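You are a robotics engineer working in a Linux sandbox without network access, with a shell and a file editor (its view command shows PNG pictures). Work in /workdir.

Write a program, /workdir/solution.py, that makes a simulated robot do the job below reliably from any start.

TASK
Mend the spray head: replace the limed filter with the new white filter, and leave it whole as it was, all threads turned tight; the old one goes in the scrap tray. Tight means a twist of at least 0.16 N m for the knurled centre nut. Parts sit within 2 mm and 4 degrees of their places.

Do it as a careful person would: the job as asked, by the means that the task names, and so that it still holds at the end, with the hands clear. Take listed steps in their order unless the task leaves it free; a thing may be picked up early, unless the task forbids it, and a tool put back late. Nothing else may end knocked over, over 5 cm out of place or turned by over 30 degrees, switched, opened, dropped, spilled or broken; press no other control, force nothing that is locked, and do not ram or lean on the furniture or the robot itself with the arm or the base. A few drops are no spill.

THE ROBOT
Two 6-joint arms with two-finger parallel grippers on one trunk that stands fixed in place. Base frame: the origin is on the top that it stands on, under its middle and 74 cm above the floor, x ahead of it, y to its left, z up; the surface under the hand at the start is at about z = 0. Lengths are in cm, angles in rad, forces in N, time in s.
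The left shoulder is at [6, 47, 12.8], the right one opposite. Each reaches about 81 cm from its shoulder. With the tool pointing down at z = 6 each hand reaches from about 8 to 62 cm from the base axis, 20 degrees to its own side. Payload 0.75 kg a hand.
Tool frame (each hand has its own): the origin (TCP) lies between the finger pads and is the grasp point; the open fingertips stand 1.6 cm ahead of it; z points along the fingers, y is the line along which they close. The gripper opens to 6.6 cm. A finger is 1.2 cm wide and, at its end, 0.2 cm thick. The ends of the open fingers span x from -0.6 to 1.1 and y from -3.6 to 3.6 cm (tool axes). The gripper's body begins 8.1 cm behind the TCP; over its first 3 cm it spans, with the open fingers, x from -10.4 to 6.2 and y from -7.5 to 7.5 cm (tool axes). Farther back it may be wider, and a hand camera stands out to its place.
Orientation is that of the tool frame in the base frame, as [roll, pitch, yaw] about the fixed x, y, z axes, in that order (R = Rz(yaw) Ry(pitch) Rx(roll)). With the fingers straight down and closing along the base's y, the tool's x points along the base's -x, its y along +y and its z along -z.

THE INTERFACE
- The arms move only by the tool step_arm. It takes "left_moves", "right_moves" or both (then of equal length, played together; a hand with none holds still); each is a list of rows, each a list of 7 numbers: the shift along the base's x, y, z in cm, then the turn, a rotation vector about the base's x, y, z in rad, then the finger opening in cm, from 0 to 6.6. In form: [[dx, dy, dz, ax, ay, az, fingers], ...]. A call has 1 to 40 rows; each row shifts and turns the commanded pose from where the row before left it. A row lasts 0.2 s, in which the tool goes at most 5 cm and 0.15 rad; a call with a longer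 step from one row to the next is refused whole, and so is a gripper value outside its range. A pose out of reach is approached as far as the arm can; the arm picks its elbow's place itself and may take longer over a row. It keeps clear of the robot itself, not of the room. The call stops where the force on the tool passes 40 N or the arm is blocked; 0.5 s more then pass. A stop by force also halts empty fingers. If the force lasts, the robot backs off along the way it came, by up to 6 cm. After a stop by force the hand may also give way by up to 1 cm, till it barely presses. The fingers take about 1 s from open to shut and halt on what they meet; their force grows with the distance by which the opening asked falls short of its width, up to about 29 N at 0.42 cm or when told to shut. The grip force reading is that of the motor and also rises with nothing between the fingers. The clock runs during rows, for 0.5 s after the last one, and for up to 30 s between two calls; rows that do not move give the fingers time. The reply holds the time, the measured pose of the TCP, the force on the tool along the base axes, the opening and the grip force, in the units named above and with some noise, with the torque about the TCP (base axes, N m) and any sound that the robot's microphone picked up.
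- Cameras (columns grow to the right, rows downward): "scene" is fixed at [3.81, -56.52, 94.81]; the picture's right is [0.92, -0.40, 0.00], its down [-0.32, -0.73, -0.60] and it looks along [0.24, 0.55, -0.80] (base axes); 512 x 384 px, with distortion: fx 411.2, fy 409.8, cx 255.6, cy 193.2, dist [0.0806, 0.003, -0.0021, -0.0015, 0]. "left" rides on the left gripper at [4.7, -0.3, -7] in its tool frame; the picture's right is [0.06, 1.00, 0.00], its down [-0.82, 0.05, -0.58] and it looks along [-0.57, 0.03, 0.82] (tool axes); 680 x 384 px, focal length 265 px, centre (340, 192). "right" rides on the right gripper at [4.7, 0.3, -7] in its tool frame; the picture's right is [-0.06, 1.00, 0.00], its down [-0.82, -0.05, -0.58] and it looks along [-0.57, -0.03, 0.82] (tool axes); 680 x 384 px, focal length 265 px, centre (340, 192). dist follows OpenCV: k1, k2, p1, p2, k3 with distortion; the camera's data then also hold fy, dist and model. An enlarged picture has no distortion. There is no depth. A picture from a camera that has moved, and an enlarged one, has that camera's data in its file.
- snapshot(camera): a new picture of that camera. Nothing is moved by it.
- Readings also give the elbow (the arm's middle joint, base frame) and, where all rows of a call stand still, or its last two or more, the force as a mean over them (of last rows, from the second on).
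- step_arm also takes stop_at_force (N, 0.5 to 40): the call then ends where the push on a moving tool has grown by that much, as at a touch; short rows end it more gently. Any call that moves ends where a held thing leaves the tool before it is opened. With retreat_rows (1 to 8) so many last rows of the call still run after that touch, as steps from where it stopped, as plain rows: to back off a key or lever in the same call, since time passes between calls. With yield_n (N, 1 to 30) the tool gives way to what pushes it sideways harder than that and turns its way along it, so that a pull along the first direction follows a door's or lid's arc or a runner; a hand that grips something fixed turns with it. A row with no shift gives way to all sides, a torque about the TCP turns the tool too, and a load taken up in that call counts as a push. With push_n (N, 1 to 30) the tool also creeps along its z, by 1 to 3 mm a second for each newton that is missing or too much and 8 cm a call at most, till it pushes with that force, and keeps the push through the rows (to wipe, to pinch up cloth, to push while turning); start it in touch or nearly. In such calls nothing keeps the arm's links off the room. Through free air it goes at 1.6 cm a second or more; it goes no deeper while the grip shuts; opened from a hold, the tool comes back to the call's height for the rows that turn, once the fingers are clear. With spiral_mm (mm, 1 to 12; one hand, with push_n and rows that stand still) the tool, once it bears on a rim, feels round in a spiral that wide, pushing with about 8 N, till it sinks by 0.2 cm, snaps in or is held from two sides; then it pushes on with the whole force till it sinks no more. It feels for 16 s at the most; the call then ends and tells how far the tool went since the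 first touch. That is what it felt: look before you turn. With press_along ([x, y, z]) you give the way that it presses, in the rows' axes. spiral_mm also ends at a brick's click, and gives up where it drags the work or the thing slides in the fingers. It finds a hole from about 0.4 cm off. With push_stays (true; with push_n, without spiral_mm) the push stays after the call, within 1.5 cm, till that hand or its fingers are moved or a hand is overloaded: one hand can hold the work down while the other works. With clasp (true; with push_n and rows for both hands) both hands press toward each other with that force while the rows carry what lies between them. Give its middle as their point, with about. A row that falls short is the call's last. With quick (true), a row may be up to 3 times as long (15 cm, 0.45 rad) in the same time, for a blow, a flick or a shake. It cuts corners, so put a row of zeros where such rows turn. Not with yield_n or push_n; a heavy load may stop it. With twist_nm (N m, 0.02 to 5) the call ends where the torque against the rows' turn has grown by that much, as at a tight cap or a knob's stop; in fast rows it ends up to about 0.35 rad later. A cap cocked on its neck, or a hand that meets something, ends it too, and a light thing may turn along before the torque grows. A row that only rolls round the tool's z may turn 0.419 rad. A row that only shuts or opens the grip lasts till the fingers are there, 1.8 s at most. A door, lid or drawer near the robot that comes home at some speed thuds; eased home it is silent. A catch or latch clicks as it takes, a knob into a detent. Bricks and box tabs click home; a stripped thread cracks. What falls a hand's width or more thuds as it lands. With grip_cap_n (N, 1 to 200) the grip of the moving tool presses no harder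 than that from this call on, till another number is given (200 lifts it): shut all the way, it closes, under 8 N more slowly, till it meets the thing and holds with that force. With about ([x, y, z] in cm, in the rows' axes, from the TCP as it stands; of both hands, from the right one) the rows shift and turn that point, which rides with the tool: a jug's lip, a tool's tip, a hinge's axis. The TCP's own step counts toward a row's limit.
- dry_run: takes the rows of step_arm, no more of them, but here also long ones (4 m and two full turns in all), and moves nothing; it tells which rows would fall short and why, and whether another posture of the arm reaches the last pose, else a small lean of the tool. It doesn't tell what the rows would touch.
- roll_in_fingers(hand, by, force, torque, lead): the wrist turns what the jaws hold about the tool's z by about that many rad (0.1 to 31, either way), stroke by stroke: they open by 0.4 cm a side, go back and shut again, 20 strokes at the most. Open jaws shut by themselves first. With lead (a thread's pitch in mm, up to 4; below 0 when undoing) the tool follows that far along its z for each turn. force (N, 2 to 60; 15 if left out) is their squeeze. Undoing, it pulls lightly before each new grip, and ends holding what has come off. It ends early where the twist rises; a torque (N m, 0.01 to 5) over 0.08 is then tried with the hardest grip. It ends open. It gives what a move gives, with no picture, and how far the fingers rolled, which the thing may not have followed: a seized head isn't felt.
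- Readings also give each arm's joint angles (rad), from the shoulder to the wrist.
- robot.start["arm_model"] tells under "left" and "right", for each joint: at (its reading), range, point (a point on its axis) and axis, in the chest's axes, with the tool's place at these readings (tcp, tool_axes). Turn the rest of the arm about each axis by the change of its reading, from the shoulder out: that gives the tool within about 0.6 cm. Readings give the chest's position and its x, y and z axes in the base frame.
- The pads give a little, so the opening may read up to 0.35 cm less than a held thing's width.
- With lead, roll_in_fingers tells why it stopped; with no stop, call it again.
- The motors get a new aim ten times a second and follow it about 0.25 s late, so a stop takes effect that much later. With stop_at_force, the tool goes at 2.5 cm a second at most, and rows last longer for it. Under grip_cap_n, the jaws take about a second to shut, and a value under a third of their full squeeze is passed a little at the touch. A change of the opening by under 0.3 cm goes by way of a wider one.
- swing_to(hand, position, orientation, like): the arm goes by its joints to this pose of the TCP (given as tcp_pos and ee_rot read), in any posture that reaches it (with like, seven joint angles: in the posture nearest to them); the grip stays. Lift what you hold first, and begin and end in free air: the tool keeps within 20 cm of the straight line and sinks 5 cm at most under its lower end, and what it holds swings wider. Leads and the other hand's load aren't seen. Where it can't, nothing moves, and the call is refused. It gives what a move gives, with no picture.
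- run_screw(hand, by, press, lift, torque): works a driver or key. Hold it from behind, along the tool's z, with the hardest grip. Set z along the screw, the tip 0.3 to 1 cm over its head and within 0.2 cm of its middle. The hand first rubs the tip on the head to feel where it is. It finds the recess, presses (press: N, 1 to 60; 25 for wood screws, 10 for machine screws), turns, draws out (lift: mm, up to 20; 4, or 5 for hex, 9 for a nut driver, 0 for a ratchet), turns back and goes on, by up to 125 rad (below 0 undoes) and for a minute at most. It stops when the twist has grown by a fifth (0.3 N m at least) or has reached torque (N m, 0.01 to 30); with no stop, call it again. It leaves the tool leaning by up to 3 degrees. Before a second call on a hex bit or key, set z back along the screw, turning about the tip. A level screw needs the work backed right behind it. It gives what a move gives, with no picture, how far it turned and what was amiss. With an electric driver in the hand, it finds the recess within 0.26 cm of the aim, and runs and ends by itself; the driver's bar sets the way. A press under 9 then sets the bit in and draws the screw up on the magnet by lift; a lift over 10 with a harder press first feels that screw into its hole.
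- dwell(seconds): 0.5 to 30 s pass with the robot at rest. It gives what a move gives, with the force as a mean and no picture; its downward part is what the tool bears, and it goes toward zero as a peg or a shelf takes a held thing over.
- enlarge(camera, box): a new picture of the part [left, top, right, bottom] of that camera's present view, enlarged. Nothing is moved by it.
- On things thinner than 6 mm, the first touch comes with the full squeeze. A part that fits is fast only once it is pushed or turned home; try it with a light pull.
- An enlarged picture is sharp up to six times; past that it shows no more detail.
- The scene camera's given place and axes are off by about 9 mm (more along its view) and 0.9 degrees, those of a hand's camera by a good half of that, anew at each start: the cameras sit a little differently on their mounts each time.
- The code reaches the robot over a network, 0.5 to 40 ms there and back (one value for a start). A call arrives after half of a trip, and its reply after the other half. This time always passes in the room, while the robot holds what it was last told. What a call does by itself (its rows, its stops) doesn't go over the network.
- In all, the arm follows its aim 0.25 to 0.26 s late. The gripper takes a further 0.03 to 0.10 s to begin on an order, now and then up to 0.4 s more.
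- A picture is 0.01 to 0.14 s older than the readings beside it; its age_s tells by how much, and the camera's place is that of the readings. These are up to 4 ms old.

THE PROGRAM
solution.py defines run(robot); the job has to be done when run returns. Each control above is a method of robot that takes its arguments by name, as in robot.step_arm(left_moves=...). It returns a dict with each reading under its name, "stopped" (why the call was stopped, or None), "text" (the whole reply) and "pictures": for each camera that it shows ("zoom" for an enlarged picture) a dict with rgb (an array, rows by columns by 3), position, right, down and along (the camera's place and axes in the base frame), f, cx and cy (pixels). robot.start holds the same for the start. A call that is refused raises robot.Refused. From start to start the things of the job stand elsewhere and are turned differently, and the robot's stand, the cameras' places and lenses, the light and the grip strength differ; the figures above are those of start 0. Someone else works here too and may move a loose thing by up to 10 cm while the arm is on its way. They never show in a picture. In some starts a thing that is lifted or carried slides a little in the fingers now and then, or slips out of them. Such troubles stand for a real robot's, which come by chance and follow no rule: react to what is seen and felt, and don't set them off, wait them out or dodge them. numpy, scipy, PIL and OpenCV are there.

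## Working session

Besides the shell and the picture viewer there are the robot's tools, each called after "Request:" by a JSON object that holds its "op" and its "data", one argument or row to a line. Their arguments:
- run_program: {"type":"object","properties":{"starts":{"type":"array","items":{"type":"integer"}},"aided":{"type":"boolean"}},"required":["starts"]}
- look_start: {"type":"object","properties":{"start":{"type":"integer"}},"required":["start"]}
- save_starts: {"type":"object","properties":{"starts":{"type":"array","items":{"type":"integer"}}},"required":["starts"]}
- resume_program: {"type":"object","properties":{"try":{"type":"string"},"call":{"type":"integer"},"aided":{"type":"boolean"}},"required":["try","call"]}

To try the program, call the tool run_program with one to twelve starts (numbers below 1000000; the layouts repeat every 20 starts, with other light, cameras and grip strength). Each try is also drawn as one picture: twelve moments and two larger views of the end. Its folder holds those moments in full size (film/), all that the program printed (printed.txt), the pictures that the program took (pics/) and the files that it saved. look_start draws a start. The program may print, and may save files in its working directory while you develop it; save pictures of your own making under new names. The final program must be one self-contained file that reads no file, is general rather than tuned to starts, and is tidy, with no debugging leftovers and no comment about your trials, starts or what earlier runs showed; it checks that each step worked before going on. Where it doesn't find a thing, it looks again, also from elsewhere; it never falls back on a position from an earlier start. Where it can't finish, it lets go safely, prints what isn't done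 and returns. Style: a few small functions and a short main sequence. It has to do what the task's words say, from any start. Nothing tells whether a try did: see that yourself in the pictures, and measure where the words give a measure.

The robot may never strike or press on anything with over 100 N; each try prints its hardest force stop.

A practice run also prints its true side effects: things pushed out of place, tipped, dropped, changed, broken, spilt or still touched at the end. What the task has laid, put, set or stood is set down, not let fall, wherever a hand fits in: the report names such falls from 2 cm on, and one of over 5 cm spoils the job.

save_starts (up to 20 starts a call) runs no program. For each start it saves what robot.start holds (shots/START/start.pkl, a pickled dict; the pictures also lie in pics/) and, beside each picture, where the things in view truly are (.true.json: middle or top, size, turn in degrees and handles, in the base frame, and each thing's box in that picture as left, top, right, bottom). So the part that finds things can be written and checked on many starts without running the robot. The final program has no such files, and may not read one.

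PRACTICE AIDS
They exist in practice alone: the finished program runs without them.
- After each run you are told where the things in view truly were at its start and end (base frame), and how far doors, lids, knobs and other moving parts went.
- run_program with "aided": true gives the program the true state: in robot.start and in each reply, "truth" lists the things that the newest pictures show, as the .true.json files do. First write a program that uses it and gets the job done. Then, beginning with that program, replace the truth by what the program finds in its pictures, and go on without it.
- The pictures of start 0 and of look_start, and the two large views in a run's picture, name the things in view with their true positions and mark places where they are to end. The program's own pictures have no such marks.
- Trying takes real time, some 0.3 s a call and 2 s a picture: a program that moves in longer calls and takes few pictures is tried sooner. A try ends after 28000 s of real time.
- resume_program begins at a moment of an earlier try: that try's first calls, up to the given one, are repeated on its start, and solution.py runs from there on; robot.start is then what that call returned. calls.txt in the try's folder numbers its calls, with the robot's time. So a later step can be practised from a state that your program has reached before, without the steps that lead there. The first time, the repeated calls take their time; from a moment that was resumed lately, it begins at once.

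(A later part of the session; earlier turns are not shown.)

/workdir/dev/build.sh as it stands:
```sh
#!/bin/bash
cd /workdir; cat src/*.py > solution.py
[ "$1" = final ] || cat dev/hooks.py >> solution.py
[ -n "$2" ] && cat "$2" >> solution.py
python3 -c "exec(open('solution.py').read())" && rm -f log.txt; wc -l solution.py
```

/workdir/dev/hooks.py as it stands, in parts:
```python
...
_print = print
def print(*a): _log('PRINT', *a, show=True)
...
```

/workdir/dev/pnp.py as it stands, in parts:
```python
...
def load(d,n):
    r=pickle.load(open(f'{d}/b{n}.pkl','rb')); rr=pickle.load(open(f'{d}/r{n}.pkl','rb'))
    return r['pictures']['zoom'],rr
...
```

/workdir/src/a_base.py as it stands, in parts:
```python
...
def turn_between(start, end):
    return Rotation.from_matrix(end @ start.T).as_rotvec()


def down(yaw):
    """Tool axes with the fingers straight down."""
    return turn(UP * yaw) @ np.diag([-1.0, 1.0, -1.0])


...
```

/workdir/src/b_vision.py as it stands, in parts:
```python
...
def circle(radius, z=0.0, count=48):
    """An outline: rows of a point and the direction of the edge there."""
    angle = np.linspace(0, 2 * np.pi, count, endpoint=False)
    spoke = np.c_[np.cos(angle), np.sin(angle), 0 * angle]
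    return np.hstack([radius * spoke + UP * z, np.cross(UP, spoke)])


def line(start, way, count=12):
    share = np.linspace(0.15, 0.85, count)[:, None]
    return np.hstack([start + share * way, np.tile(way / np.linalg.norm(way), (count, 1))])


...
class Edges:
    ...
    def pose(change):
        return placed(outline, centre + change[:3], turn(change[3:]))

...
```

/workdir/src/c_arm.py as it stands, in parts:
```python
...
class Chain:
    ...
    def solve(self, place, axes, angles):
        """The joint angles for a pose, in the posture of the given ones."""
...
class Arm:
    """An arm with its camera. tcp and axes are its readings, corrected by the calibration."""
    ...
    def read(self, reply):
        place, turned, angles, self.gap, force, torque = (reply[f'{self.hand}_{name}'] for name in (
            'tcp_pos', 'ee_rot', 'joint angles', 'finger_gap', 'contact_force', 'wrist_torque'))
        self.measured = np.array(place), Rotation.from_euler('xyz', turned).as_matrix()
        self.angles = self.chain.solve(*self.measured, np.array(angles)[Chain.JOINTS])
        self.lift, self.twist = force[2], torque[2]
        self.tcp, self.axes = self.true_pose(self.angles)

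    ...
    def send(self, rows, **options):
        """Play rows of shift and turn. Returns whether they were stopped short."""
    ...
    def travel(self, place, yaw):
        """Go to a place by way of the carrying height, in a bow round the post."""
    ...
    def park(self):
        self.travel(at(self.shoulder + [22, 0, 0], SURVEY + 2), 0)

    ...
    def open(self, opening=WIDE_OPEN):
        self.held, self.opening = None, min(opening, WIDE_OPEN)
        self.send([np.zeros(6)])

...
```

```bash
cd /workdir; wc -l src/*; cut -c1-230 runs/019_start4/log.txt | head -70
```

```text
   71 src/a_base.py
  188 src/b_vision.py
  215 src/c_arm.py
  146 src/d_bench.py
  298 src/e_job.py
  918 total
   0.0 #0   > survey
   1.6 #1     move left [27.99 47.   27.  ]  err [ 0.24 -0.19  0.41] rot [-0.3 -0.7 -0.2] Fz 3.1 gap 6.62
   1.6 #2     find_lens left True [ 4.3  -0.31 -6.98] share 1.00
   2.8 #3     move right [ 27.99 -47.    27.  ]  err [-0.18  0.1   0.6 ] rot [-0.1 -0.7 -0.2] Fz 3.8 gap 6.62
   2.8 #4     find_lens right True [ 4.11  0.82 -6.49] share 1.00
   2.8 #6     patch v001_patch [29.9  12.66  2.5 ] None
   2.8 #7     face v002_spray_head [31.82 11.72 13.2 ] share 0.63 lean [-1.9  1.6] off guess [ 1.92 -0.95  0.  ] err [ 1.02 -2.28  0.  ] tilt 0 cpu 0.4
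   6.2 #8     move left [31.82 11.72 25.  ]  err [-0.05  0.01 -0.16] rot [ 0.3 -0.2  0.2] Fz -3.5 gap 6.62
   6.2 #9     face v003_spray_head [30.16 13.3  13.6 ] share 0.87 lean [1.2 2.5] off guess [-1.66  1.59  0.4 ] err [-0.64 -0.7   0.4 ] tilt 0 cpu 0.8
   6.2 #9     > calibrate left spray head 13.200000000000001
   7.7 #10      move left [30.16 13.3  24.  ]  err [ 0.31  0.02 -0.21] rot [ 0.3 -0.1  0.1] Fz 1.6 gap 6.62
   7.7 #11      face v004_spray_head [30.18 13.41 13.62] share 0.88 lean [0.9 2.2] off guess [0.02 0.1  0.02] err [-0.62 -0.59  0.42] tilt 0 cpu 0.3
   7.7 #11      face v005_screw [30.36  6.6   0.8 ] share 0.77 lean [-0.5  0.6] off guess [ 0.18 -0.62  0.  ] err None tilt None cpu 0.1
   7.7 #11      face v006_screw [29.75 19.14  0.8 ] share 1.0 lean [-0.1  0.3] off guess [-0.43 -0.45  0.  ] err None tilt None cpu 0.1
  10.4 #12      move left [30.18 13.41 20.  ]  err [-0.06 -0.05  0.17] rot [ 0.5 -0.3  0.1] Fz 2.6 gap 6.62
  10.4 #13      face v007_spray_head [30.31 13.55 13.49] share 0.96 lean [1.1 2.3] off guess [ 0.13  0.14 -0.13] err [-0.49 -0.45  0.29] tilt 0 cpu 0.2
  14.4 #14      move left [30.31 13.55 20.  ]  err [-0.11  0.03 -0.11] rot [-0.6  0.4  0.1] Fz 2.0 gap 6.62
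  14.4 #15      face v008_spray_head [30.29 13.48 13.57] share 0.96 lean [1.6 1.7] off guess [-0.02 -0.06  0.08] err [-0.51 -0.52  0.37] tilt 0 cpu 0.3
  16.8 #16      move left [30.29 13.48 17.5 ]  err [0.15 0.22 0.33] rot [ 0.1 -1.   0. ] Fz 3.2 gap 6.62
  16.8 #17      face v009_spray_head [30.38 13.52 13.48] share 0.96 lean [1.5 2.2] off guess [ 0.09  0.04 -0.09] err [-0.42 -0.48  0.28] tilt 0 cpu 0.3
  16.8 #17      face v010_screw None share 0.5 lean None off guess None err None tilt None cpu 0.2
  16.8 #17      face v011_screw [29.84 19.23  0.8 ] share 0.92 lean [-0.4 -0.1] off guess [-0.54 -0.48  0.  ] err None tilt None cpu 0.1
  16.8 #17      calibrate left [30.4  13.78  0.  ] n 7 offsets [ 1.    0.5   0.43 -2.12 -0.08 -1.77] rise 0.24 lens [ 4.27 -0.34 -7.  ]
  16.8 #17    find_leaflet (array([45., 16.,  0.]), array([1.  , 0.04, 0.  ]))
  16.8 #17    patch v012_patch [31.65 -0.17  1.5 ] [31.4, 0.7, 1.5]
  16.8 #17    face v013_new_filter [8.45 7.48 2.5 ] share 0.83 lean [ 0.8 -0.2] off guess [-13.55   7.48  -0.  ] err [-0.75 -0.12 -0.05] tilt 0 cpu 0.5
  16.8 #17  > undo_nut
  20.4 #18    move left [30.4  13.78 18.5 ]  err [-0.35  0.02 -0.61] rot [0.7 0.6 0.1] Fz -3.5 gap 4.19
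  21.4 #19    move left [30.4  13.78 15.2 ] 2.5  err [ 0.04 -0.18  0.54] rot [-0.7 -0.6  0.4] Fz 1.9 gap 4.19
  22.1 #20    move left [30.4  13.78 15.2 ] 2.5  err [ 0.01 -0.07  0.29] rot [-0.7 -0.4 -0. ] Fz 2.3 gap 4.19
  23.1 #21      move left [30.4  13.78 14.94] 0.4 creep err [-0.01 -0.04  0.39] rot [-0.5 -0.2 -0. ] Fz 2.6 gap 4.19
  24.0 #22      move left [30.4  13.78 14.78] 0.4 creep err [-0.    0.07 -0.12] rot [ 0.6  0.3 -0.1] Fz -0.4 gap 4.19
  24.9 #23      move left [30.4  13.78 14.1 ] 0.4 creep err [0.07 0.   0.08] rot [ 0.1 -0.1 -0.1] Fz 2.9 gap 4.19
  25.7 #24      move left [30.4  13.78 13.9 ] 0.4 creep err [0.04 0.05 0.08] rot [ 0.1 -0.1 -0.1] Fz 2.4 gap 4.19
  26.4 #25      move left [30.4  13.78 13.9 ] 0.4 creep err [-0.01  0.04 -0.02] rot [-0.1  0.1 -0.1] Fz 1.7 gap 4.19
  26.4 #25    lower left [30.4  13.78 13.9 ] -> False tcp [30.39 13.82 13.88] tilt [-0.1 -0.1] Fz 1.7 Tz -0.03 gap 4.19 q6 0.96
  28.9 #26    spin left 7 -> (np.float64(3.799112133708804), False) tcp [30.44 14.02 13.65] tilt [-1.2  1.5] Fz -1.8 Tz -0.02 gap 4.19 q6 -2.84
  29.6 #27    move left [30.4  13.78 13.81] 2.5  err [-0.06  0.09  0.14] rot [ 0.9  0.8 -0.8] Fz -0.1 gap 4.19
  30.4 #28    move left [30.4  13.78 13.81] 2.5  err [ 0.2  -0.26  0.57] rot [-0.6 -0.4 -0. ] Fz -0.8 gap 4.19
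  31.1 #29    move left [30.4  13.78 13.81] 2.5  err [ 0.31 -0.47  0.63] rot [-1.  -0.8 -0. ] Fz 0.6 gap 4.19
  31.9 #30    move left [30.4  13.78 13.81] 2.5  err [ 0.31 -0.47  0.64] rot [-1.  -0.8 -0. ] Fz 0.5 gap 4.19
  32.6 #31    move left [30.4  13.78 13.81] 2.5  err [ 0.28 -0.49  0.65] rot [-1.  -0.8  0.3] Fz -0.8 gap 4.19
  33.3 #32    move left [30.4  13.78 13.81] 2.5  err [ 0.29 -0.49  0.66] rot [-1.2 -0.7 -0.1] Fz 0.0 gap 4.19
  34.7 #33      STOPPED stopped in row 1 (left hand): the held thing left the tool; the commanded pose is now the measured one
  36.0 #34      open left 3.72 -> None tcp [30.95 13.21 14.71] tilt [ 1.4 -1.7] Fz -0.7 Tz -0.01 gap 3.74 q6 -2.83
  36.0 #34      ! grip the fingers did not close on the nut
  36.0 #34    ! undo_nut the fingers did not close on the nut
  36.0 #34  Traceback (most recent call last):
  File "solution.py", line 997, in run
    try: _run(_Robot(robot))
         ~~~~^^^^^^^^^^^^^^^
  File "solution.py", line 911, in run
    undo_nut(bench)
    ~~~~~~~~^^^^^^^
  File "solution.py", line 980, in g
    try: r = f(*a, **k)
             ~^^^^^^^^^
  File "solution.py", line 869, in undo_nut
    regrip(bench, arm, nut.seat + RISE_PER_RAD * min(turned + 3, THREAD), -1)
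    ~~~~~~^^^^^^^^^^^^^^^^^^^^^^^^^^^^^^^^^^^^^^^^^^^^^^^^^^^^^^^^^^^^^^^^^^^
  File "solution.py", line 857, in regrip
    arm.grip(bench.nut)
    ~~~~~~~~^^^^^^^^^^^
  File "solution.py", line 980, in g
    try: r = f(*a, **k)
             ~^^^^^^^^^
  File "solution.py", line 473, in grip
    raise Stuck(f'the fingers did not close on the {part.name}')
<run_path>.Stuck: the fingers did not close on the nut
```

```bash
cd /workdir && cat > dev/x1.py <<'E'
def run(robot):
    A=Arm(robot,'left'); B=Arm(robot,'right'); B.park()
    A.travel(np.array([22,12,18.5]),0)
    def swing(p,R):
        r=robot.swing_to(hand='left',position=[float(v) for v in p],orientation=[float(v) for v in Rotation.from_matrix(R).as_euler('xyz')]); A.read(r); A.aim=(p,R); return r
    t0=robot.dwell(seconds=.5)['time_s']
    r=swing(np.array([22,12,18.5]),down(0)); _print(t0,r['time_s'],r['stopped'],A.measured[0],r['text'][:150])
    D=[]
    def go(dq,tag,rest=0):
        q=A.chain.solve(*A.aim,A.angles)+dq; p,R,_=A.chain.pose(q); n=int(max(np.abs(dq).max()/.05,0))+1
        A.send([np.r_[p-A.aim[0],turn_between(A.aim[1],R)]/n]*n+[np.zeros(6)]*rest); D.append((tag,q,A.angles,A.lift))
    S=np.array([1,1,-1,1,1,1])
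    for s,n in ((1,12),(-1,20),(1,20)):
        for i in range(n): go(S*s*.003,'loop')
    for i in range(5): go(S*0,'rest',rest=4)
    for d in (-.06,.06,-.04,.04,-.03,.03):
        go(S*d,'jump'); go(S*0,'after'); go(S*0,'after')
    for j in (1,2,4):
        for d in (-.05,.05): go(np.eye(6)[j]*d,'single')
    _pickle.dump(D,open('D.pkl','wb'))
E
dev/build.sh dev dev/x1.py
```

```text
1019 solution.py
```

Request:
{"op": "run_program", "data": {
  "starts": [4,10,11,14],
  "aided": true
}}

```text
start 4: the program ran to its end; ended at 70 s after 85 calls; force stops 0; side effects: none; picture: runs/020_start4/film.png
truly, at the start (base frame, cm): white filter middle [9.2, 7.6, 1.3], turned 3.0 degrees; chrome shell middle [30.8, 14.0, 9.3], turned -90.0 degrees; spray rose middle [30.8, 14.0, 11.1], turned -90.0 degrees; knurled centre nut middle [30.8, 14.0, 12.5], turned -90.0 degrees; scrap tray top [31.4, 0.7, 0.4], turned -78.0 degrees; leaflet middle [55.1, 17.3, 13.3], turned -87.0 degrees; scrap tray middle [31.4, 0.7, 1.5], turned -78.0 degrees
truly, at the end (base frame, cm): white filter middle [9.2, 7.6, 1.3], turned 3.0 degrees; chrome shell middle [30.8, 14.0, 9.3], turned -90.0 degrees; spray rose middle [30.8, 14.0, 11.1], turned -90.0 degrees; knurled centre nut middle [30.8, 14.0, 12.5], turned -90.0 degrees; scrap tray top [31.4, 0.7, 0.4], turned -78.0 degrees; scrap tray middle [31.4, 0.7, 1.5], turned -78.0 degrees; leaflet middle [55.1, 17.3, 13.3], turned -87.0 degrees
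3.8 4.5 None [21.82 12.18 17.94] time_s: 4.5
left_tcp_pos: [21.82, 12.18, 17.94]
left_ee_rot: [3.129, -0.002, 3.14]
left_contact_force: [-2.4, 5.2, -1.9]
left_wrist_torque: [-0.11, -0

start 10: the program ran to its end; ended at 69 s after 85 calls; force stops 0; side effects: none; picture: runs/020_start10/film.png
truly, at the start (base frame, cm): white filter middle [32.9, 21.6, 1.3], turned -18.0 degrees; chrome shell middle [20.8, 14.0, 9.3], turned -90.0 degrees; spray rose middle [20.8, 14.0, 11.1], turned -90.0 degrees; knurled centre nut middle [20.8, 14.0, 12.5], turned -90.0 degrees; scrap tray top [20.9, -7.1, 0.4], turned -82.0 degrees; leaflet middle [50.0, 21.9, 13.3], turned -90.0 degrees
truly, at the end (base frame, cm): white filter middle [32.9, 21.6, 1.3], turned -18.0 degrees; chrome shell middle [20.8, 14.0, 9.3], turned -90.0 degrees; spray rose middle [20.8, 14.0, 11.1], turned -90.0 degrees; knurled centre nut middle [20.8, 14.0, 12.5], turned -90.0 degrees; scrap tray top [20.9, -7.1, 0.4], turned -82.0 degrees; scrap tray middle [20.9, -7.1, 1.5], turned -82.0 degrees; leaflet middle [50.0, 21.9, 13.3], turned -90.0 degrees
4.0 4.7 None [21.81 12.21 18.  ] time_s: 4.7
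left_tcp_pos: [21.81, 12.21, 18.0]
left_ee_rot: [3.128, 0.0, -3.138]
left_contact_force: [-2.9, 5.7, -2.3]
left_wrist_torque: [-0.15, -0.0

start 11: the program ran to its end; ended at 71 s after 85 calls; force stops 0; side effects: none; picture: runs/020_start11/film.png
truly, at the start (base frame, cm): white filter middle [13.2, 17.2, 1.3], turned 15.0 degrees; chrome shell middle [20.8, 9.0, 9.3], turned -90.0 degrees; spray rose middle [20.8, 9.0, 11.1], turned -90.0 degrees; knurled centre nut middle [20.8, 9.0, 12.5], turned -90.0 degrees; scrap tray top [23.4, -20.5, 0.4], turned -51.0 degrees; leaflet middle [40.9, 20.9, 13.3], turned -86.0 degrees; scrap tray middle [23.4, -20.5, 1.5], turned -51.0 degrees
truly, at the end (base frame, cm): white filter middle [13.2, 17.2, 1.3], turned 15.0 degrees; chrome shell middle [20.8, 9.0, 9.3], turned -90.0 degrees; spray rose middle [20.8, 9.0, 11.1], turned -90.0 degrees; knurled centre nut middle [20.8, 9.0, 12.5], turned -90.0 degrees; scrap tray top [23.4, -20.5, 0.4], turned -51.0 degrees; leaflet middle [40.9, 20.9, 13.3], turned -86.0 degrees; scrap tray middle [23.4, -20.5, 1.5], turned -51.0 degrees
3.4 4.1 None [21.86 11.99 18.38] time_s: 4.1
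left_tcp_pos: [21.86, 11.99, 18.38]
left_ee_rot: [3.137, 0.002, -3.138]
left_contact_force: [-0.8, 1.1, 1.9]
left_wrist_torque: [0.09, 0.0

start 14: the program ran to its end; ended at 71 s after 85 calls; force stops 0; side effects: none; picture: runs/020_start14/film.png
truly, at the start (base frame, cm): white filter middle [15.4, 9.0, 1.3], turned 172.0 degrees; chrome shell middle [20.8, 19.0, 9.3], turned -90.0 degrees; spray rose middle [20.8, 19.0, 11.1], turned -90.0 degrees; knurled centre nut middle [20.8, 19.0, 12.5], turned -90.0 degrees; scrap tray top [21.1, -12.6, 0.4], turned 96.0 degrees; leaflet middle [47.9, 12.2, 13.3], turned -91.0 degrees
truly, at the end (base frame, cm): white filter middle [15.4, 9.0, 1.3], turned 172.0 degrees; chrome shell middle [20.8, 19.0, 9.3], turned -90.0 degrees; spray rose middle [20.8, 19.0, 11.1], turned -90.0 degrees; knurled centre nut middle [20.8, 19.0, 12.5], turned -90.0 degrees; scrap tray top [21.1, -12.6, 0.4], turned 96.0 degrees; leaflet middle [47.9, 12.2, 13.3], turned -91.0 degrees; scrap tray middle [21.1, -12.6, 1.5], turned 96.0 degrees
4.1 4.8 None [21.79 12.13 17.8 ] time_s: 4.8
left_tcp_pos: [21.79, 12.13, 17.8]
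left_ee_rot: [3.123, -0.005, -3.14]
left_contact_force: [-2.5, 4.9, -2.9]
left_wrist_torque: [-0.1, -0.
```

```bash
cd /workdir && cat > dev/t_hyst.py <<'E'
import pickle,numpy as np
import cv2
from PIL import Image
np.set_printoptions(precision=1,suppress=True,linewidth=200)
W=np.full((4*260,6*330,3),255,np.uint8)
for r,s in enumerate((4,10,11,14)):
    D=pickle.load(open(f'runs/020_start{s}/D.pkl','rb')); C=np.array([d[1] for d in D]); Q=np.array([d[2] for d in D])
    for j in range(6):
        o=np.array([j*330+165,r*260+130]); x=(C[:57,j]-C[:57,j].mean())*1e3; y=(C[:57,j]-Q[:57,j])*1e3
        for k in range(-3,4): cv2.line(W,(int(o[0]-150),int(o[1]-k*40)),(int(o[0]+150),int(o[1]-k*40)),(200,200,200) if k else (0,0,0))
        P=np.c_[o[0]+x*4,o[1]-y*4].astype(np.int32); cv2.polylines(W,[P],False,(255,0,0))
        for p in P: cv2.circle(W,tuple(int(v) for v in p),2,(0,0,255),-1)
        cv2.putText(W,f's{s} j{j}',(j*330+5,r*260+15),0,.5,(0,0,0))
    if s in(4,14):
        for d in D[51:]: print(s,d[0],(d[1]-d[2])*1e3,d[3])
Image.fromarray(W).save('pics/m.png')
E
python3 dev/t_hyst.py
```

```text
4 loop [ -2.4  -3.6 -13.    5.1   3.8  -1.7] 0.1
4 rest [ -1.1  -4.8 -12.6   0.6   4.8  -1.8] -1.5
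4 rest [ -0.7  -5.3 -11.6   0.6   4.3  -1.4] -1.9
4 rest [ -0.6  -6.  -10.3   0.6   3.7  -1.4] -0.9
4 rest [-0.7 -6.3 -9.6  0.6  3.3 -1.5] -0.9
4 rest [-0.5 -6.4 -9.4  0.6  3.3 -1.3] -0.9
4 jump [ -5.7 -35.2   1.   -1.3  -4.   -3.6] 1.0
4 after [ -6.2 -32.1  -3.5   3.3  -0.5  -4.9] 1.7
4 after [ -6.1 -31.8  -3.9   3.3  -0.4  -4.8] 1.0
4 jump [ -4.9   1.5 -20.5   5.3   5.3  -4.1] -2.0
4 after [ -5.    1.  -19.2   3.5   3.8  -4.1] -2.9
4 after [ -5.2   0.4 -18.1   3.5   3.3  -4.3] -1.6
4 jump [ -9.6 -32.1  -8.5  -2.7  -0.6 -13.1] 1.3
4 after [ -7.5 -28.6 -12.5  -1.1   3.7 -11.3] 1.5
4 after [ -7.4 -28.3 -13.1  -1.1   4.1 -11.2] 1.3
4 jump [ -0.1   2.6 -23.1   1.7   8.1   3.1] -1.9
4 after [ -0.3   1.1 -20.8  -0.2   6.7   1.1] -2.2
4 after [ -0.1   2.6 -21.7  -1.    7.9   1.4] -2.4
4 jump [-10.2 -28.3  -8.5  -1.5  -0.3 -12.3] 2.1
4 after [ -9.7 -27.9  -9.7  -0.5   0.9 -12. ] 1.3
4 after [ -9.5 -27.3 -10.5  -0.5   1.1 -11.8] 1.4
4 jump [ -1.9   2.7 -25.1   2.5  10.6  -0.7] -1.8
4 after [ -3.2   2.3 -22.3   2.4   8.2  -2.1] -1.5
4 after [ -3.3   2.  -21.6   2.4   7.8  -2.2] -1.8
4 single [ -2.6 -32.7 -13.5   0.9  -1.2  -0.3] -1.9
4 single [ -3.4  -2.2 -13.4   0.4   0.9  -2.1] -1.3
4 single [ -1.5  -6.9 -14.3   0.2   1.9  -0.1] -1.0
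4 single [-0.4 -7.  -2.4  0.6  2.2 -1.5] 2.0
4 single [ -0.4  -6.7 -10.6   0.3   2.4  -1.2] 1.8
4 single [ -0.1  -7.  -11.4   2.4  12.   -1. ] 1.1
14 loop [  0.4  -3.9 -15.8   4.3   4.    4.3] -3.4
14 rest [ -1.   -4.5 -14.    6.    3.6   2.7] -2.6
14 rest [ -1.2  -4.1 -13.    5.3   4.1   2.7] -2.9
14 rest [ -1.4  -4.7 -11.6   5.4   3.2   4.4] -2.2
14 rest [ -1.1  -4.9 -11.    2.4   4.1  -2.2] -1.0
14 rest [ -1.2  -5.2 -10.6   2.4   4.   -2.3] 0.2
14 jump [ -6.3 -36.2   3.3  -1.4  -5.5 -11.4] 1.5
14 after [ -4.9 -33.1  -0.4  -2.3  -3.1  -9.8] 2.2
14 after [ -5.2 -34.    0.7  -1.4  -5.1 -10.3] 2.0
14 jump [  2.8  -3.3 -18.3   2.1   6.1   6.1] -3.3
14 after [  1.8  -4.8 -16.    1.1   4.9   5.1] -2.9
14 after [  1.7  -5.1 -15.3   1.1   4.5   5. ] -3.2
14 jump [ -4.  -36.2   1.   -2.6  -0.7  -4.4] 1.5
14 after [ -2.4 -35.   -0.6  -2.1   1.   -3. ] 2.0
14 after [ -2.2 -34.4  -1.6  -2.1   1.5  -2.7] 1.9
14 jump [  1.    0.4 -16.6   5.    4.1   4.8] -2.5
14 after [ -0.9  -0.4 -15.6   4.9   3.9   2.9] -2.3
14 after [ -1.1  -0.9 -14.3   4.9   3.1   2.7] -3.5
14 jump [ -5.2 -31.    3.5  -4.2  -7.8  -3.1] 1.8
14 after [ -3.2 -31.2   0.5  -3.1  -4.1   0. ] 1.6
14 after [ -3.1 -30.9   0.1  -3.1  -4.    0.1] 1.9
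14 jump [  1.9  -0.2 -25.5   1.8  10.3   0.3] -3.2
14 after [  0.4  -0.4 -24.6   0.8   9.3  -0.1] -1.5
14 after [  1.    0.1 -24.5  -0.9  10.2   0.8] -2.3
14 single [  0.8 -35.9 -16.3  -1.    4.1  -0.5] -3.4
14 single [  0.2  -2.2 -12.7  -1.2   1.6   0.6] -0.7
14 single [  0.7  -5.9 -15.7   0.6   1.3   0.1] -3.5
14 single [ 0.1 -6.6 -5.   1.   3.4  0. ] 1.6
14 single [ 0.6 -6.8 -7.4  1.1  2.9 -0.4] 2.5
14 single [ 0.5 -7.7 -7.8  0.9 12.7 -0.5] 1.6
```

View /workdir/pics/m.png

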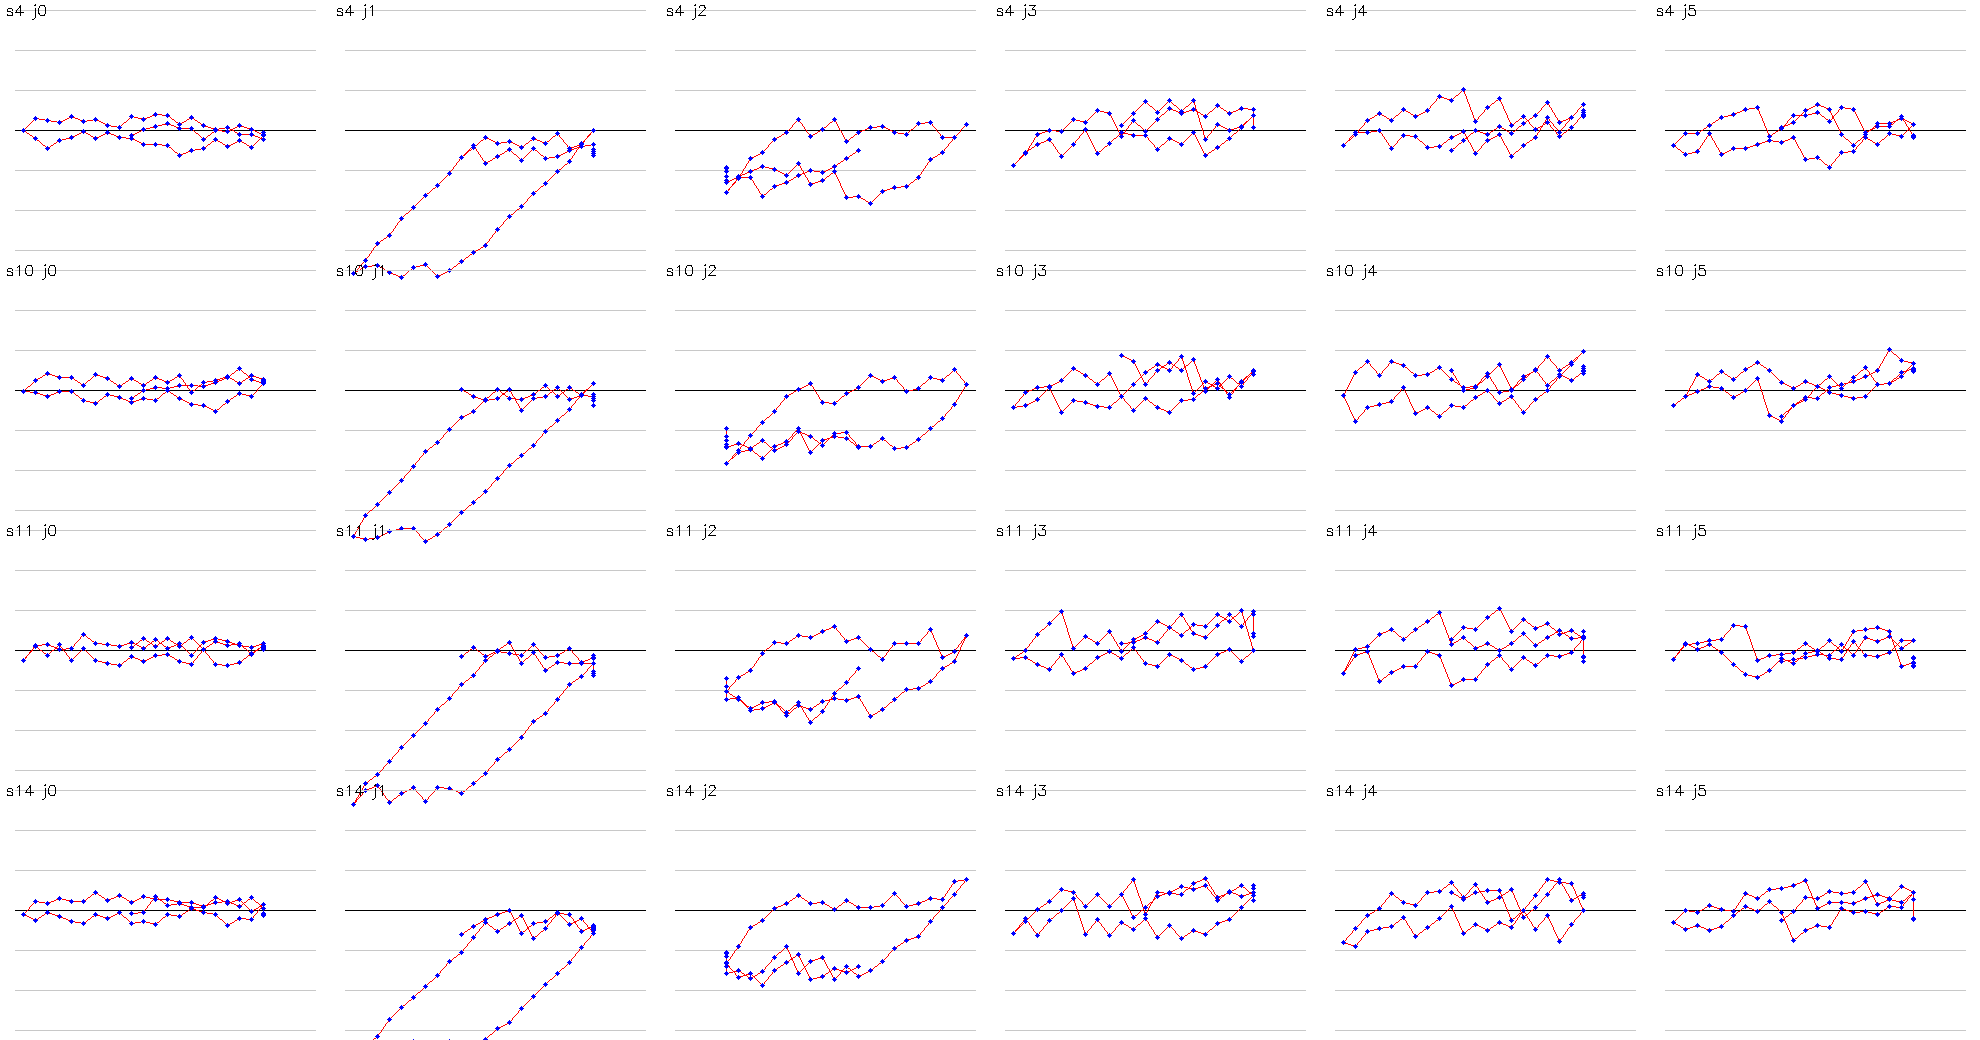

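```bash
cd /workdir; cat src/a_base.py src/c_arm.py
```

```text
"""Mend the spray head: take it apart, swap the filter, and screw it together again.

Lengths are in cm, angles in rad. Poses are in the base frame, with the table top at z = 0.
"""
from functools import cached_property

import cv2
import numpy as np
from scipy.optimize import least_squares
from scipy.spatial.transform import Rotation

UP = np.array([0.0, 0.0, 1.0])

# Lower and upper limits of brightness, blueness and greenness, against those of the table.
WOOD = ((-0.5, -0.2, -0.22), (0.35, 0.17, 0.17))
WHITE = ((0.0, 0.25, 0.1), (2, 0.85, 0.8))
GREY = ((-3, 0.2, 0.12), (2, 0.95, 0.75))
TAN = ((-0.8, 0.03, 0.08), (0.5, 0.5, 0.6))
RED = ((-2, -2, -3), (0.3, 0.0, -0.6))
BLUE = ((-1.2, 0.85, 0.6), (1, 3, 3))
LIGHT_BLUE = ((-0.45, 0.9, 0.85), (1, 3, 3))

LEAFLET_HALF, LEAFLET_SLOPE = 21.0, 1.96
CELL = 0.5
FINGER_X, FINGER_TIP, WIDE_OPEN = 0.27, 1.6, 6.6
CARRY, SURVEY = 18.5, 25.0
STUD_TOP, TRAY_FLOOR = 13.0, 0.4
THREAD, RISE_PER_RAD = 37.0, 0.02


class Stuck(Exception):
    """A step that did not work."""


def turn(vector):
    return Rotation.from_rotvec(vector).as_matrix()


def turn_between(start, end):
    return Rotation.from_matrix(end @ start.T).as_rotvec()


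def down(yaw):
    """Tool axes with the fingers straight down."""
    return turn(UP * yaw) @ np.diag([-1.0, 1.0, -1.0])


def yaw_of(axes):
    return np.arctan2(-axes[1, 0], -axes[0, 0])


def at(place, z):
    return np.asarray(place, float) * [1, 1, 0] + UP * z


def apart(a, b):
    """Distance in the table's plane."""
    return np.linalg.norm(np.asarray(a)[..., :2] - np.asarray(b)[..., :2], axis=-1)


def lattice(centre, reach, steps):
    lines = [c + s * np.arange(-int(r / s), int(r / s) + 1) for c, r, s in zip(centre, reach, steps)]
    return np.stack(np.meshgrid(*lines, indexing='ij'), -1)


def grid(centre, reach, steps):
    """Points round centre; reach is the half extent along each axis."""
    return lattice(centre, reach, steps).reshape(-1, 3)


BENCH = lattice((22, 0, 0), (30, 42, 0), (CELL, CELL, 1))[:, :, 0]


# ---------------------------------------------------------------- arms

class Chain:
    """The kinematics of an arm's six joints."""

    JOINTS = [0, 1, 3, 4, 5, 6]

    def __init__(self, start, hand):
        model, chest = start['arm_model'][hand], np.array(start['chest position'])
        self.zero, points, axes = (np.array(model[key])[self.JOINTS] for key in ('at', 'point', 'axis'))
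        self.points, self.axes = points + chest, axes / np.linalg.norm(axes, axis=1, keepdims=True)
        self.tcp = model['tcp'] + chest
        self.tool = Rotation.from_matrix(np.transpose(model['tool_axes'])).as_matrix()
        self.roll_sense = np.sign(self.axes[5] @ self.tool[:, 2])

    def pose(self, angles):
        """The TCP, the tool's axes and the Jacobian."""
        rotation, shift, points, axes = np.eye(3), np.zeros(3), [], []
        for point, axis, step in zip(self.points, self.axes, turn(self.axes * (angles - self.zero)[:, None])):
            points.append(rotation @ point + shift)
            axes.append(rotation @ axis)
            rotation, shift = rotation @ step, shift + rotation @ (point - step @ point)
        tcp = rotation @ self.tcp + shift
        return tcp, rotation @ self.tool, np.hstack([np.cross(axes, tcp - points), axes]).T

    def solve(self, place, axes, angles):
        """The joint angles for a pose, in the posture of the given ones."""
        for _ in range(80):
            tcp, tool, jacobian = self.pose(angles)
            change = np.linalg.solve(jacobian, np.r_[place - tcp, turn_between(tool, axes)])
            angles = angles + change / max(1, np.abs(change[:5]).max() / 0.2)
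            if np.abs(change).max() < 1e-6:
                return np.r_[angles[:5], (angles[5] + np.pi) % (2 * np.pi) - np.pi]
        raise Stuck('a place is out of reach')


class Arm:
    """An arm with its camera. tcp and axes are its readings, corrected by the calibration."""

    FRICTION = np.array([2, 16, 8, 3, 7, 6]) * 1e-3
    ROLL_LIMIT = 2.85

    def __init__(self, robot, hand):
        self.robot, self.hand, self.chain = robot, hand, Chain(robot.start, hand)
        self.shoulder = self.chain.points[1]
        self.offsets, self.rise, self.calibrated = np.zeros(6), 0.0, False
        self.sag = np.array([0, 0, -0.01, 0, 0, 0])
        self.opening, self.held = WIDE_OPEN, None
        self.read(robot.start)
        self.aim = self.measured
        self.picture = robot.start['pictures'][hand]
        self.lens = (self.picture['position'] - self.tcp) @ self.axes
        self.lens_axes = self.axes.T @ axes_of(self.picture)

    def read(self, reply):
        place, turned, angles, self.gap, force, torque = (reply[f'{self.hand}_{name}'] for name in (
            'tcp_pos', 'ee_rot', 'joint angles', 'finger_gap', 'contact_force', 'wrist_torque'))
        self.measured = np.array(place), Rotation.from_euler('xyz', turned).as_matrix()
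        self.angles = self.chain.solve(*self.measured, np.array(angles)[Chain.JOINTS])
        self.lift, self.twist = force[2], torque[2]
        self.tcp, self.axes = self.true_pose(self.angles)

    def true_pose(self, angles):
        tcp, axes, _ = self.chain.pose(angles + self.offsets)
        return tcp + UP * self.rise, axes

    def look(self, centre, radius):
        view = View(self.picture, self.tcp + self.axes @ self.lens, self.axes @ self.lens_axes)
        return view.enlarged(self.robot, self.hand, centre, radius)

    def find_lens(self):
        """Tell from the open fingers where the camera sits on its mount."""
        view = View(self.picture, self.lens, self.lens_axes).enlarged(self.robot, self.hand, UP * FINGER_TIP, 4.5)
        shift = find_fingers(view, self.gap)
        if shift is not None:
            self.lens = self.lens - shift
        return shift is not None

    def calibrate(self, sightings):
        """Fit the joints' offsets and the camera's tilt to sightings of marks on one thing, and return its place.

        A sighting is the joint angles, the mark in the tool's frame, and the mark from the thing's place on the table.
        """
        def misses(values):
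            self.offsets, self.rise = values[:6], values[6]
            found = []
            for angles, seen, mark in sightings:
                tcp, axes = self.true_pose(angles)
                ray = seen - self.lens
                off = seen + np.cross(values[7:10], seen - tip) - (mark + [*values[10:], 0] - tcp) @ axes
                found.append((off - 0.8 * ray * (off @ ray) / (ray @ ray)) * 12 / np.linalg.norm(ray))
            return np.concatenate(found)

        def costs(values):
            return np.r_[misses(values) / 0.03, values / spread, (self.true_pose(self.angles)[0] - self.measured[0]) / 0.4]

        tip = UP * FINGER_TIP
        spread = np.array([0.04, 0.03, 0.03, 0.06, 0.06, 0.06, 0.4, 0.007, 0.007, 0.007, 100, 100])
        values = least_squares(costs, np.zeros(12), x_scale=spread).x
        if np.abs(misses(values)).max() > 0.15:
            self.offsets, self.rise = np.zeros(6), 0.0
            raise Stuck('the pictures of the calibration disagree')
        swing = turn(values[7:10])
        self.lens, self.lens_axes = tip + swing @ (self.lens - tip), swing @ self.lens_axes
        self.tcp, self.axes = self.true_pose(self.angles)
        self.calibrated = True
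        return np.array([*values[10:], 0])

    def send(self, rows, **options):
        """Play rows of shift and turn. Returns whether they were stopped short."""
        for first in range(0, len(rows), 40):
            chunk = np.array(rows[first:first + 40], float)
            reply = self.robot.step_arm(**{f'{self.hand}_moves': [[*row, self.opening] for row in chunk.tolist()]}, **options)
            self.read(reply)
            for row in chunk:
                self.aim = self.aim[0] + row[:3], turn(row[3:]) @ self.aim[1]
            if reply['stopped']:
                self.aim = self.measured
            if self.held and (self.gap < 2 * self.held.radius - 0.7 or 'left the tool' in str(reply['stopped'])):
                part, self.held = self.held, None
                part.foot = at(self.tcp, 0)
                raise Stuck(f'the {part.name} is not in the fingers')
            if reply['stopped']:
                return True
        return False

    def nearest(self, place):
        """The place, or the nearest one at its height that the hand reaches pointing down."""
        reach = np.sqrt(59.2 ** 2 - (place[2] + 20 - self.shoulder[2]) ** 2)
        return at(self.shoulder + (place - self.shoulder) * min(1, reach / apart(place, self.shoulder)), place[2])

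    def turns_to(self, place, yaw):
        """Whether the wrist's roll reaches this yaw at that place."""
        heading = np.arctan2(*(place - self.shoulder)[1::-1])
        return abs((yaw - heading + np.pi) % (2 * np.pi) - np.pi) < self.ROLL_LIMIT - 0.2

    def move(self, place, axes, speed=4.0, creep=False):
        """Go straight toward a pose. Joints with far to go are aimed past it by their friction, unless it creeps."""
        before, aimed = self.angles, self.chain.solve(*self.aim, self.angles)
        goal = self.chain.solve(self.nearest(place) - UP * self.rise, axes, before + self.offsets) - self.offsets
        need = goal - before
        far = (np.abs(need) > 0.008) & (not creep)
        command = np.where(far, goal + self.sag + np.sign(need) * self.FRICTION, aimed + 0.85 * need)
        shift = self.chain.pose(command)[0] - self.aim[0]
        swing = np.linalg.norm(self.turns(aimed, command, 4), axis=1).sum()
        count = int(max(np.linalg.norm(shift) / speed, swing / 0.135)) + 1
        if self.send([np.r_[shift / count, step] for step in self.turns(aimed, command, count)]):
            raise Stuck(f'the {self.hand} arm was stopped on its way')
        went = self.angles - before
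        free = far & (np.abs(went) > 0.005) & (np.abs(need) < 0.3)
        self.sag = np.where(free, command - self.angles - np.sign(went) * self.FRICTION, self.sag)

    def turns(self, start, end, count):
        axes = [self.chain.pose(angles)[1] for angles in np.linspace(start, end, count + 1)]
        return [turn_between(a, b) for a, b in zip(axes, axes[1:])]

    def settle(self, place, axes, within=0.08, speed=2.5):
        """Move until the hand is over the place, and about at its height."""
        for _ in range(6):
            self.move(place, axes, speed)
            goal = self.nearest(place)
            if apart(self.tcp, goal) < within and abs(self.tcp[2] - goal[2]) < 2.5 * within:
                return

    def lower(self, place, axes):
        """Creep down to a place. Returns whether something held the hand up before it got there."""
        free = self.lift
        for _ in range(int((self.tcp[2] - place[2]) / 0.4) + 4):
            if self.tcp[2] < place[2] + 0.08:
                return False
            self.move(at(place, max(place[2], self.tcp[2] - 0.55)), axes, 0.4, creep=True)
            if self.lift > max(free, 1.5) + 4.5:
                break
        return self.tcp[2] > place[2] + 0.08

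    def rise_to(self, z):
        """Go straight up; slowly at first, where a part may still be on the stud."""
        place, axes = self.tcp, self.axes
        for height, speed in ((place[2] + 2, 0.7), (z, 2.5)):
            if self.tcp[2] < z - 1:
                self.move(at(place, min(z, height)), axes, speed)

    def travel(self, place, yaw):
        """Go to a place by way of the carrying height, in a bow round the post."""
        if apart(self.tcp, place) > 1.5 or abs(yaw - yaw_of(self.axes)) > 0.2:
            self.rise_to(CARRY)
            for point, heading in ((self.tcp, yaw_of(self.axes)), (place, yaw)):
                if np.hypot(*point[:2]) < 16:
                    self.move(at(point * 17 / np.hypot(*point[:2]), max(CARRY, point[2])), down(heading))
        self.move(at(place, max(CARRY, place[2])), down(yaw))

    def park(self):
        self.travel(at(self.shoulder + [22, 0, 0], SURVEY + 2), 0)

    def spin(self, angle, rate=0.41, **options):
        """Roll the wrist, as far as its range allows; above 0 is clockwise from above. Returns how far, and if stopped."""
        before = self.angles[5] * self.chain.roll_sense
        angle = np.clip(angle, -self.ROLL_LIMIT - before, self.ROLL_LIMIT - before)
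        count = int(abs(angle) / rate) + 1
        stopped = self.send([np.r_[0, 0, 0, self.aim[1][:, 2] * angle / count]] * count, **options)
        return self.angles[5] * self.chain.roll_sense - before, stopped

    def open(self, opening=WIDE_OPEN):
        self.held, self.opening = None, min(opening, WIDE_OPEN)
        self.send([np.zeros(6)])

    def grip(self, part):
        self.opening = 0.0
        self.send([np.zeros(6)])
        if not -0.55 < self.gap - 2 * part.radius < 0.15:
            self.open(2 * part.radius + 1)
            raise Stuck(f'the fingers did not close on the {part.name}')
        self.held = part
```

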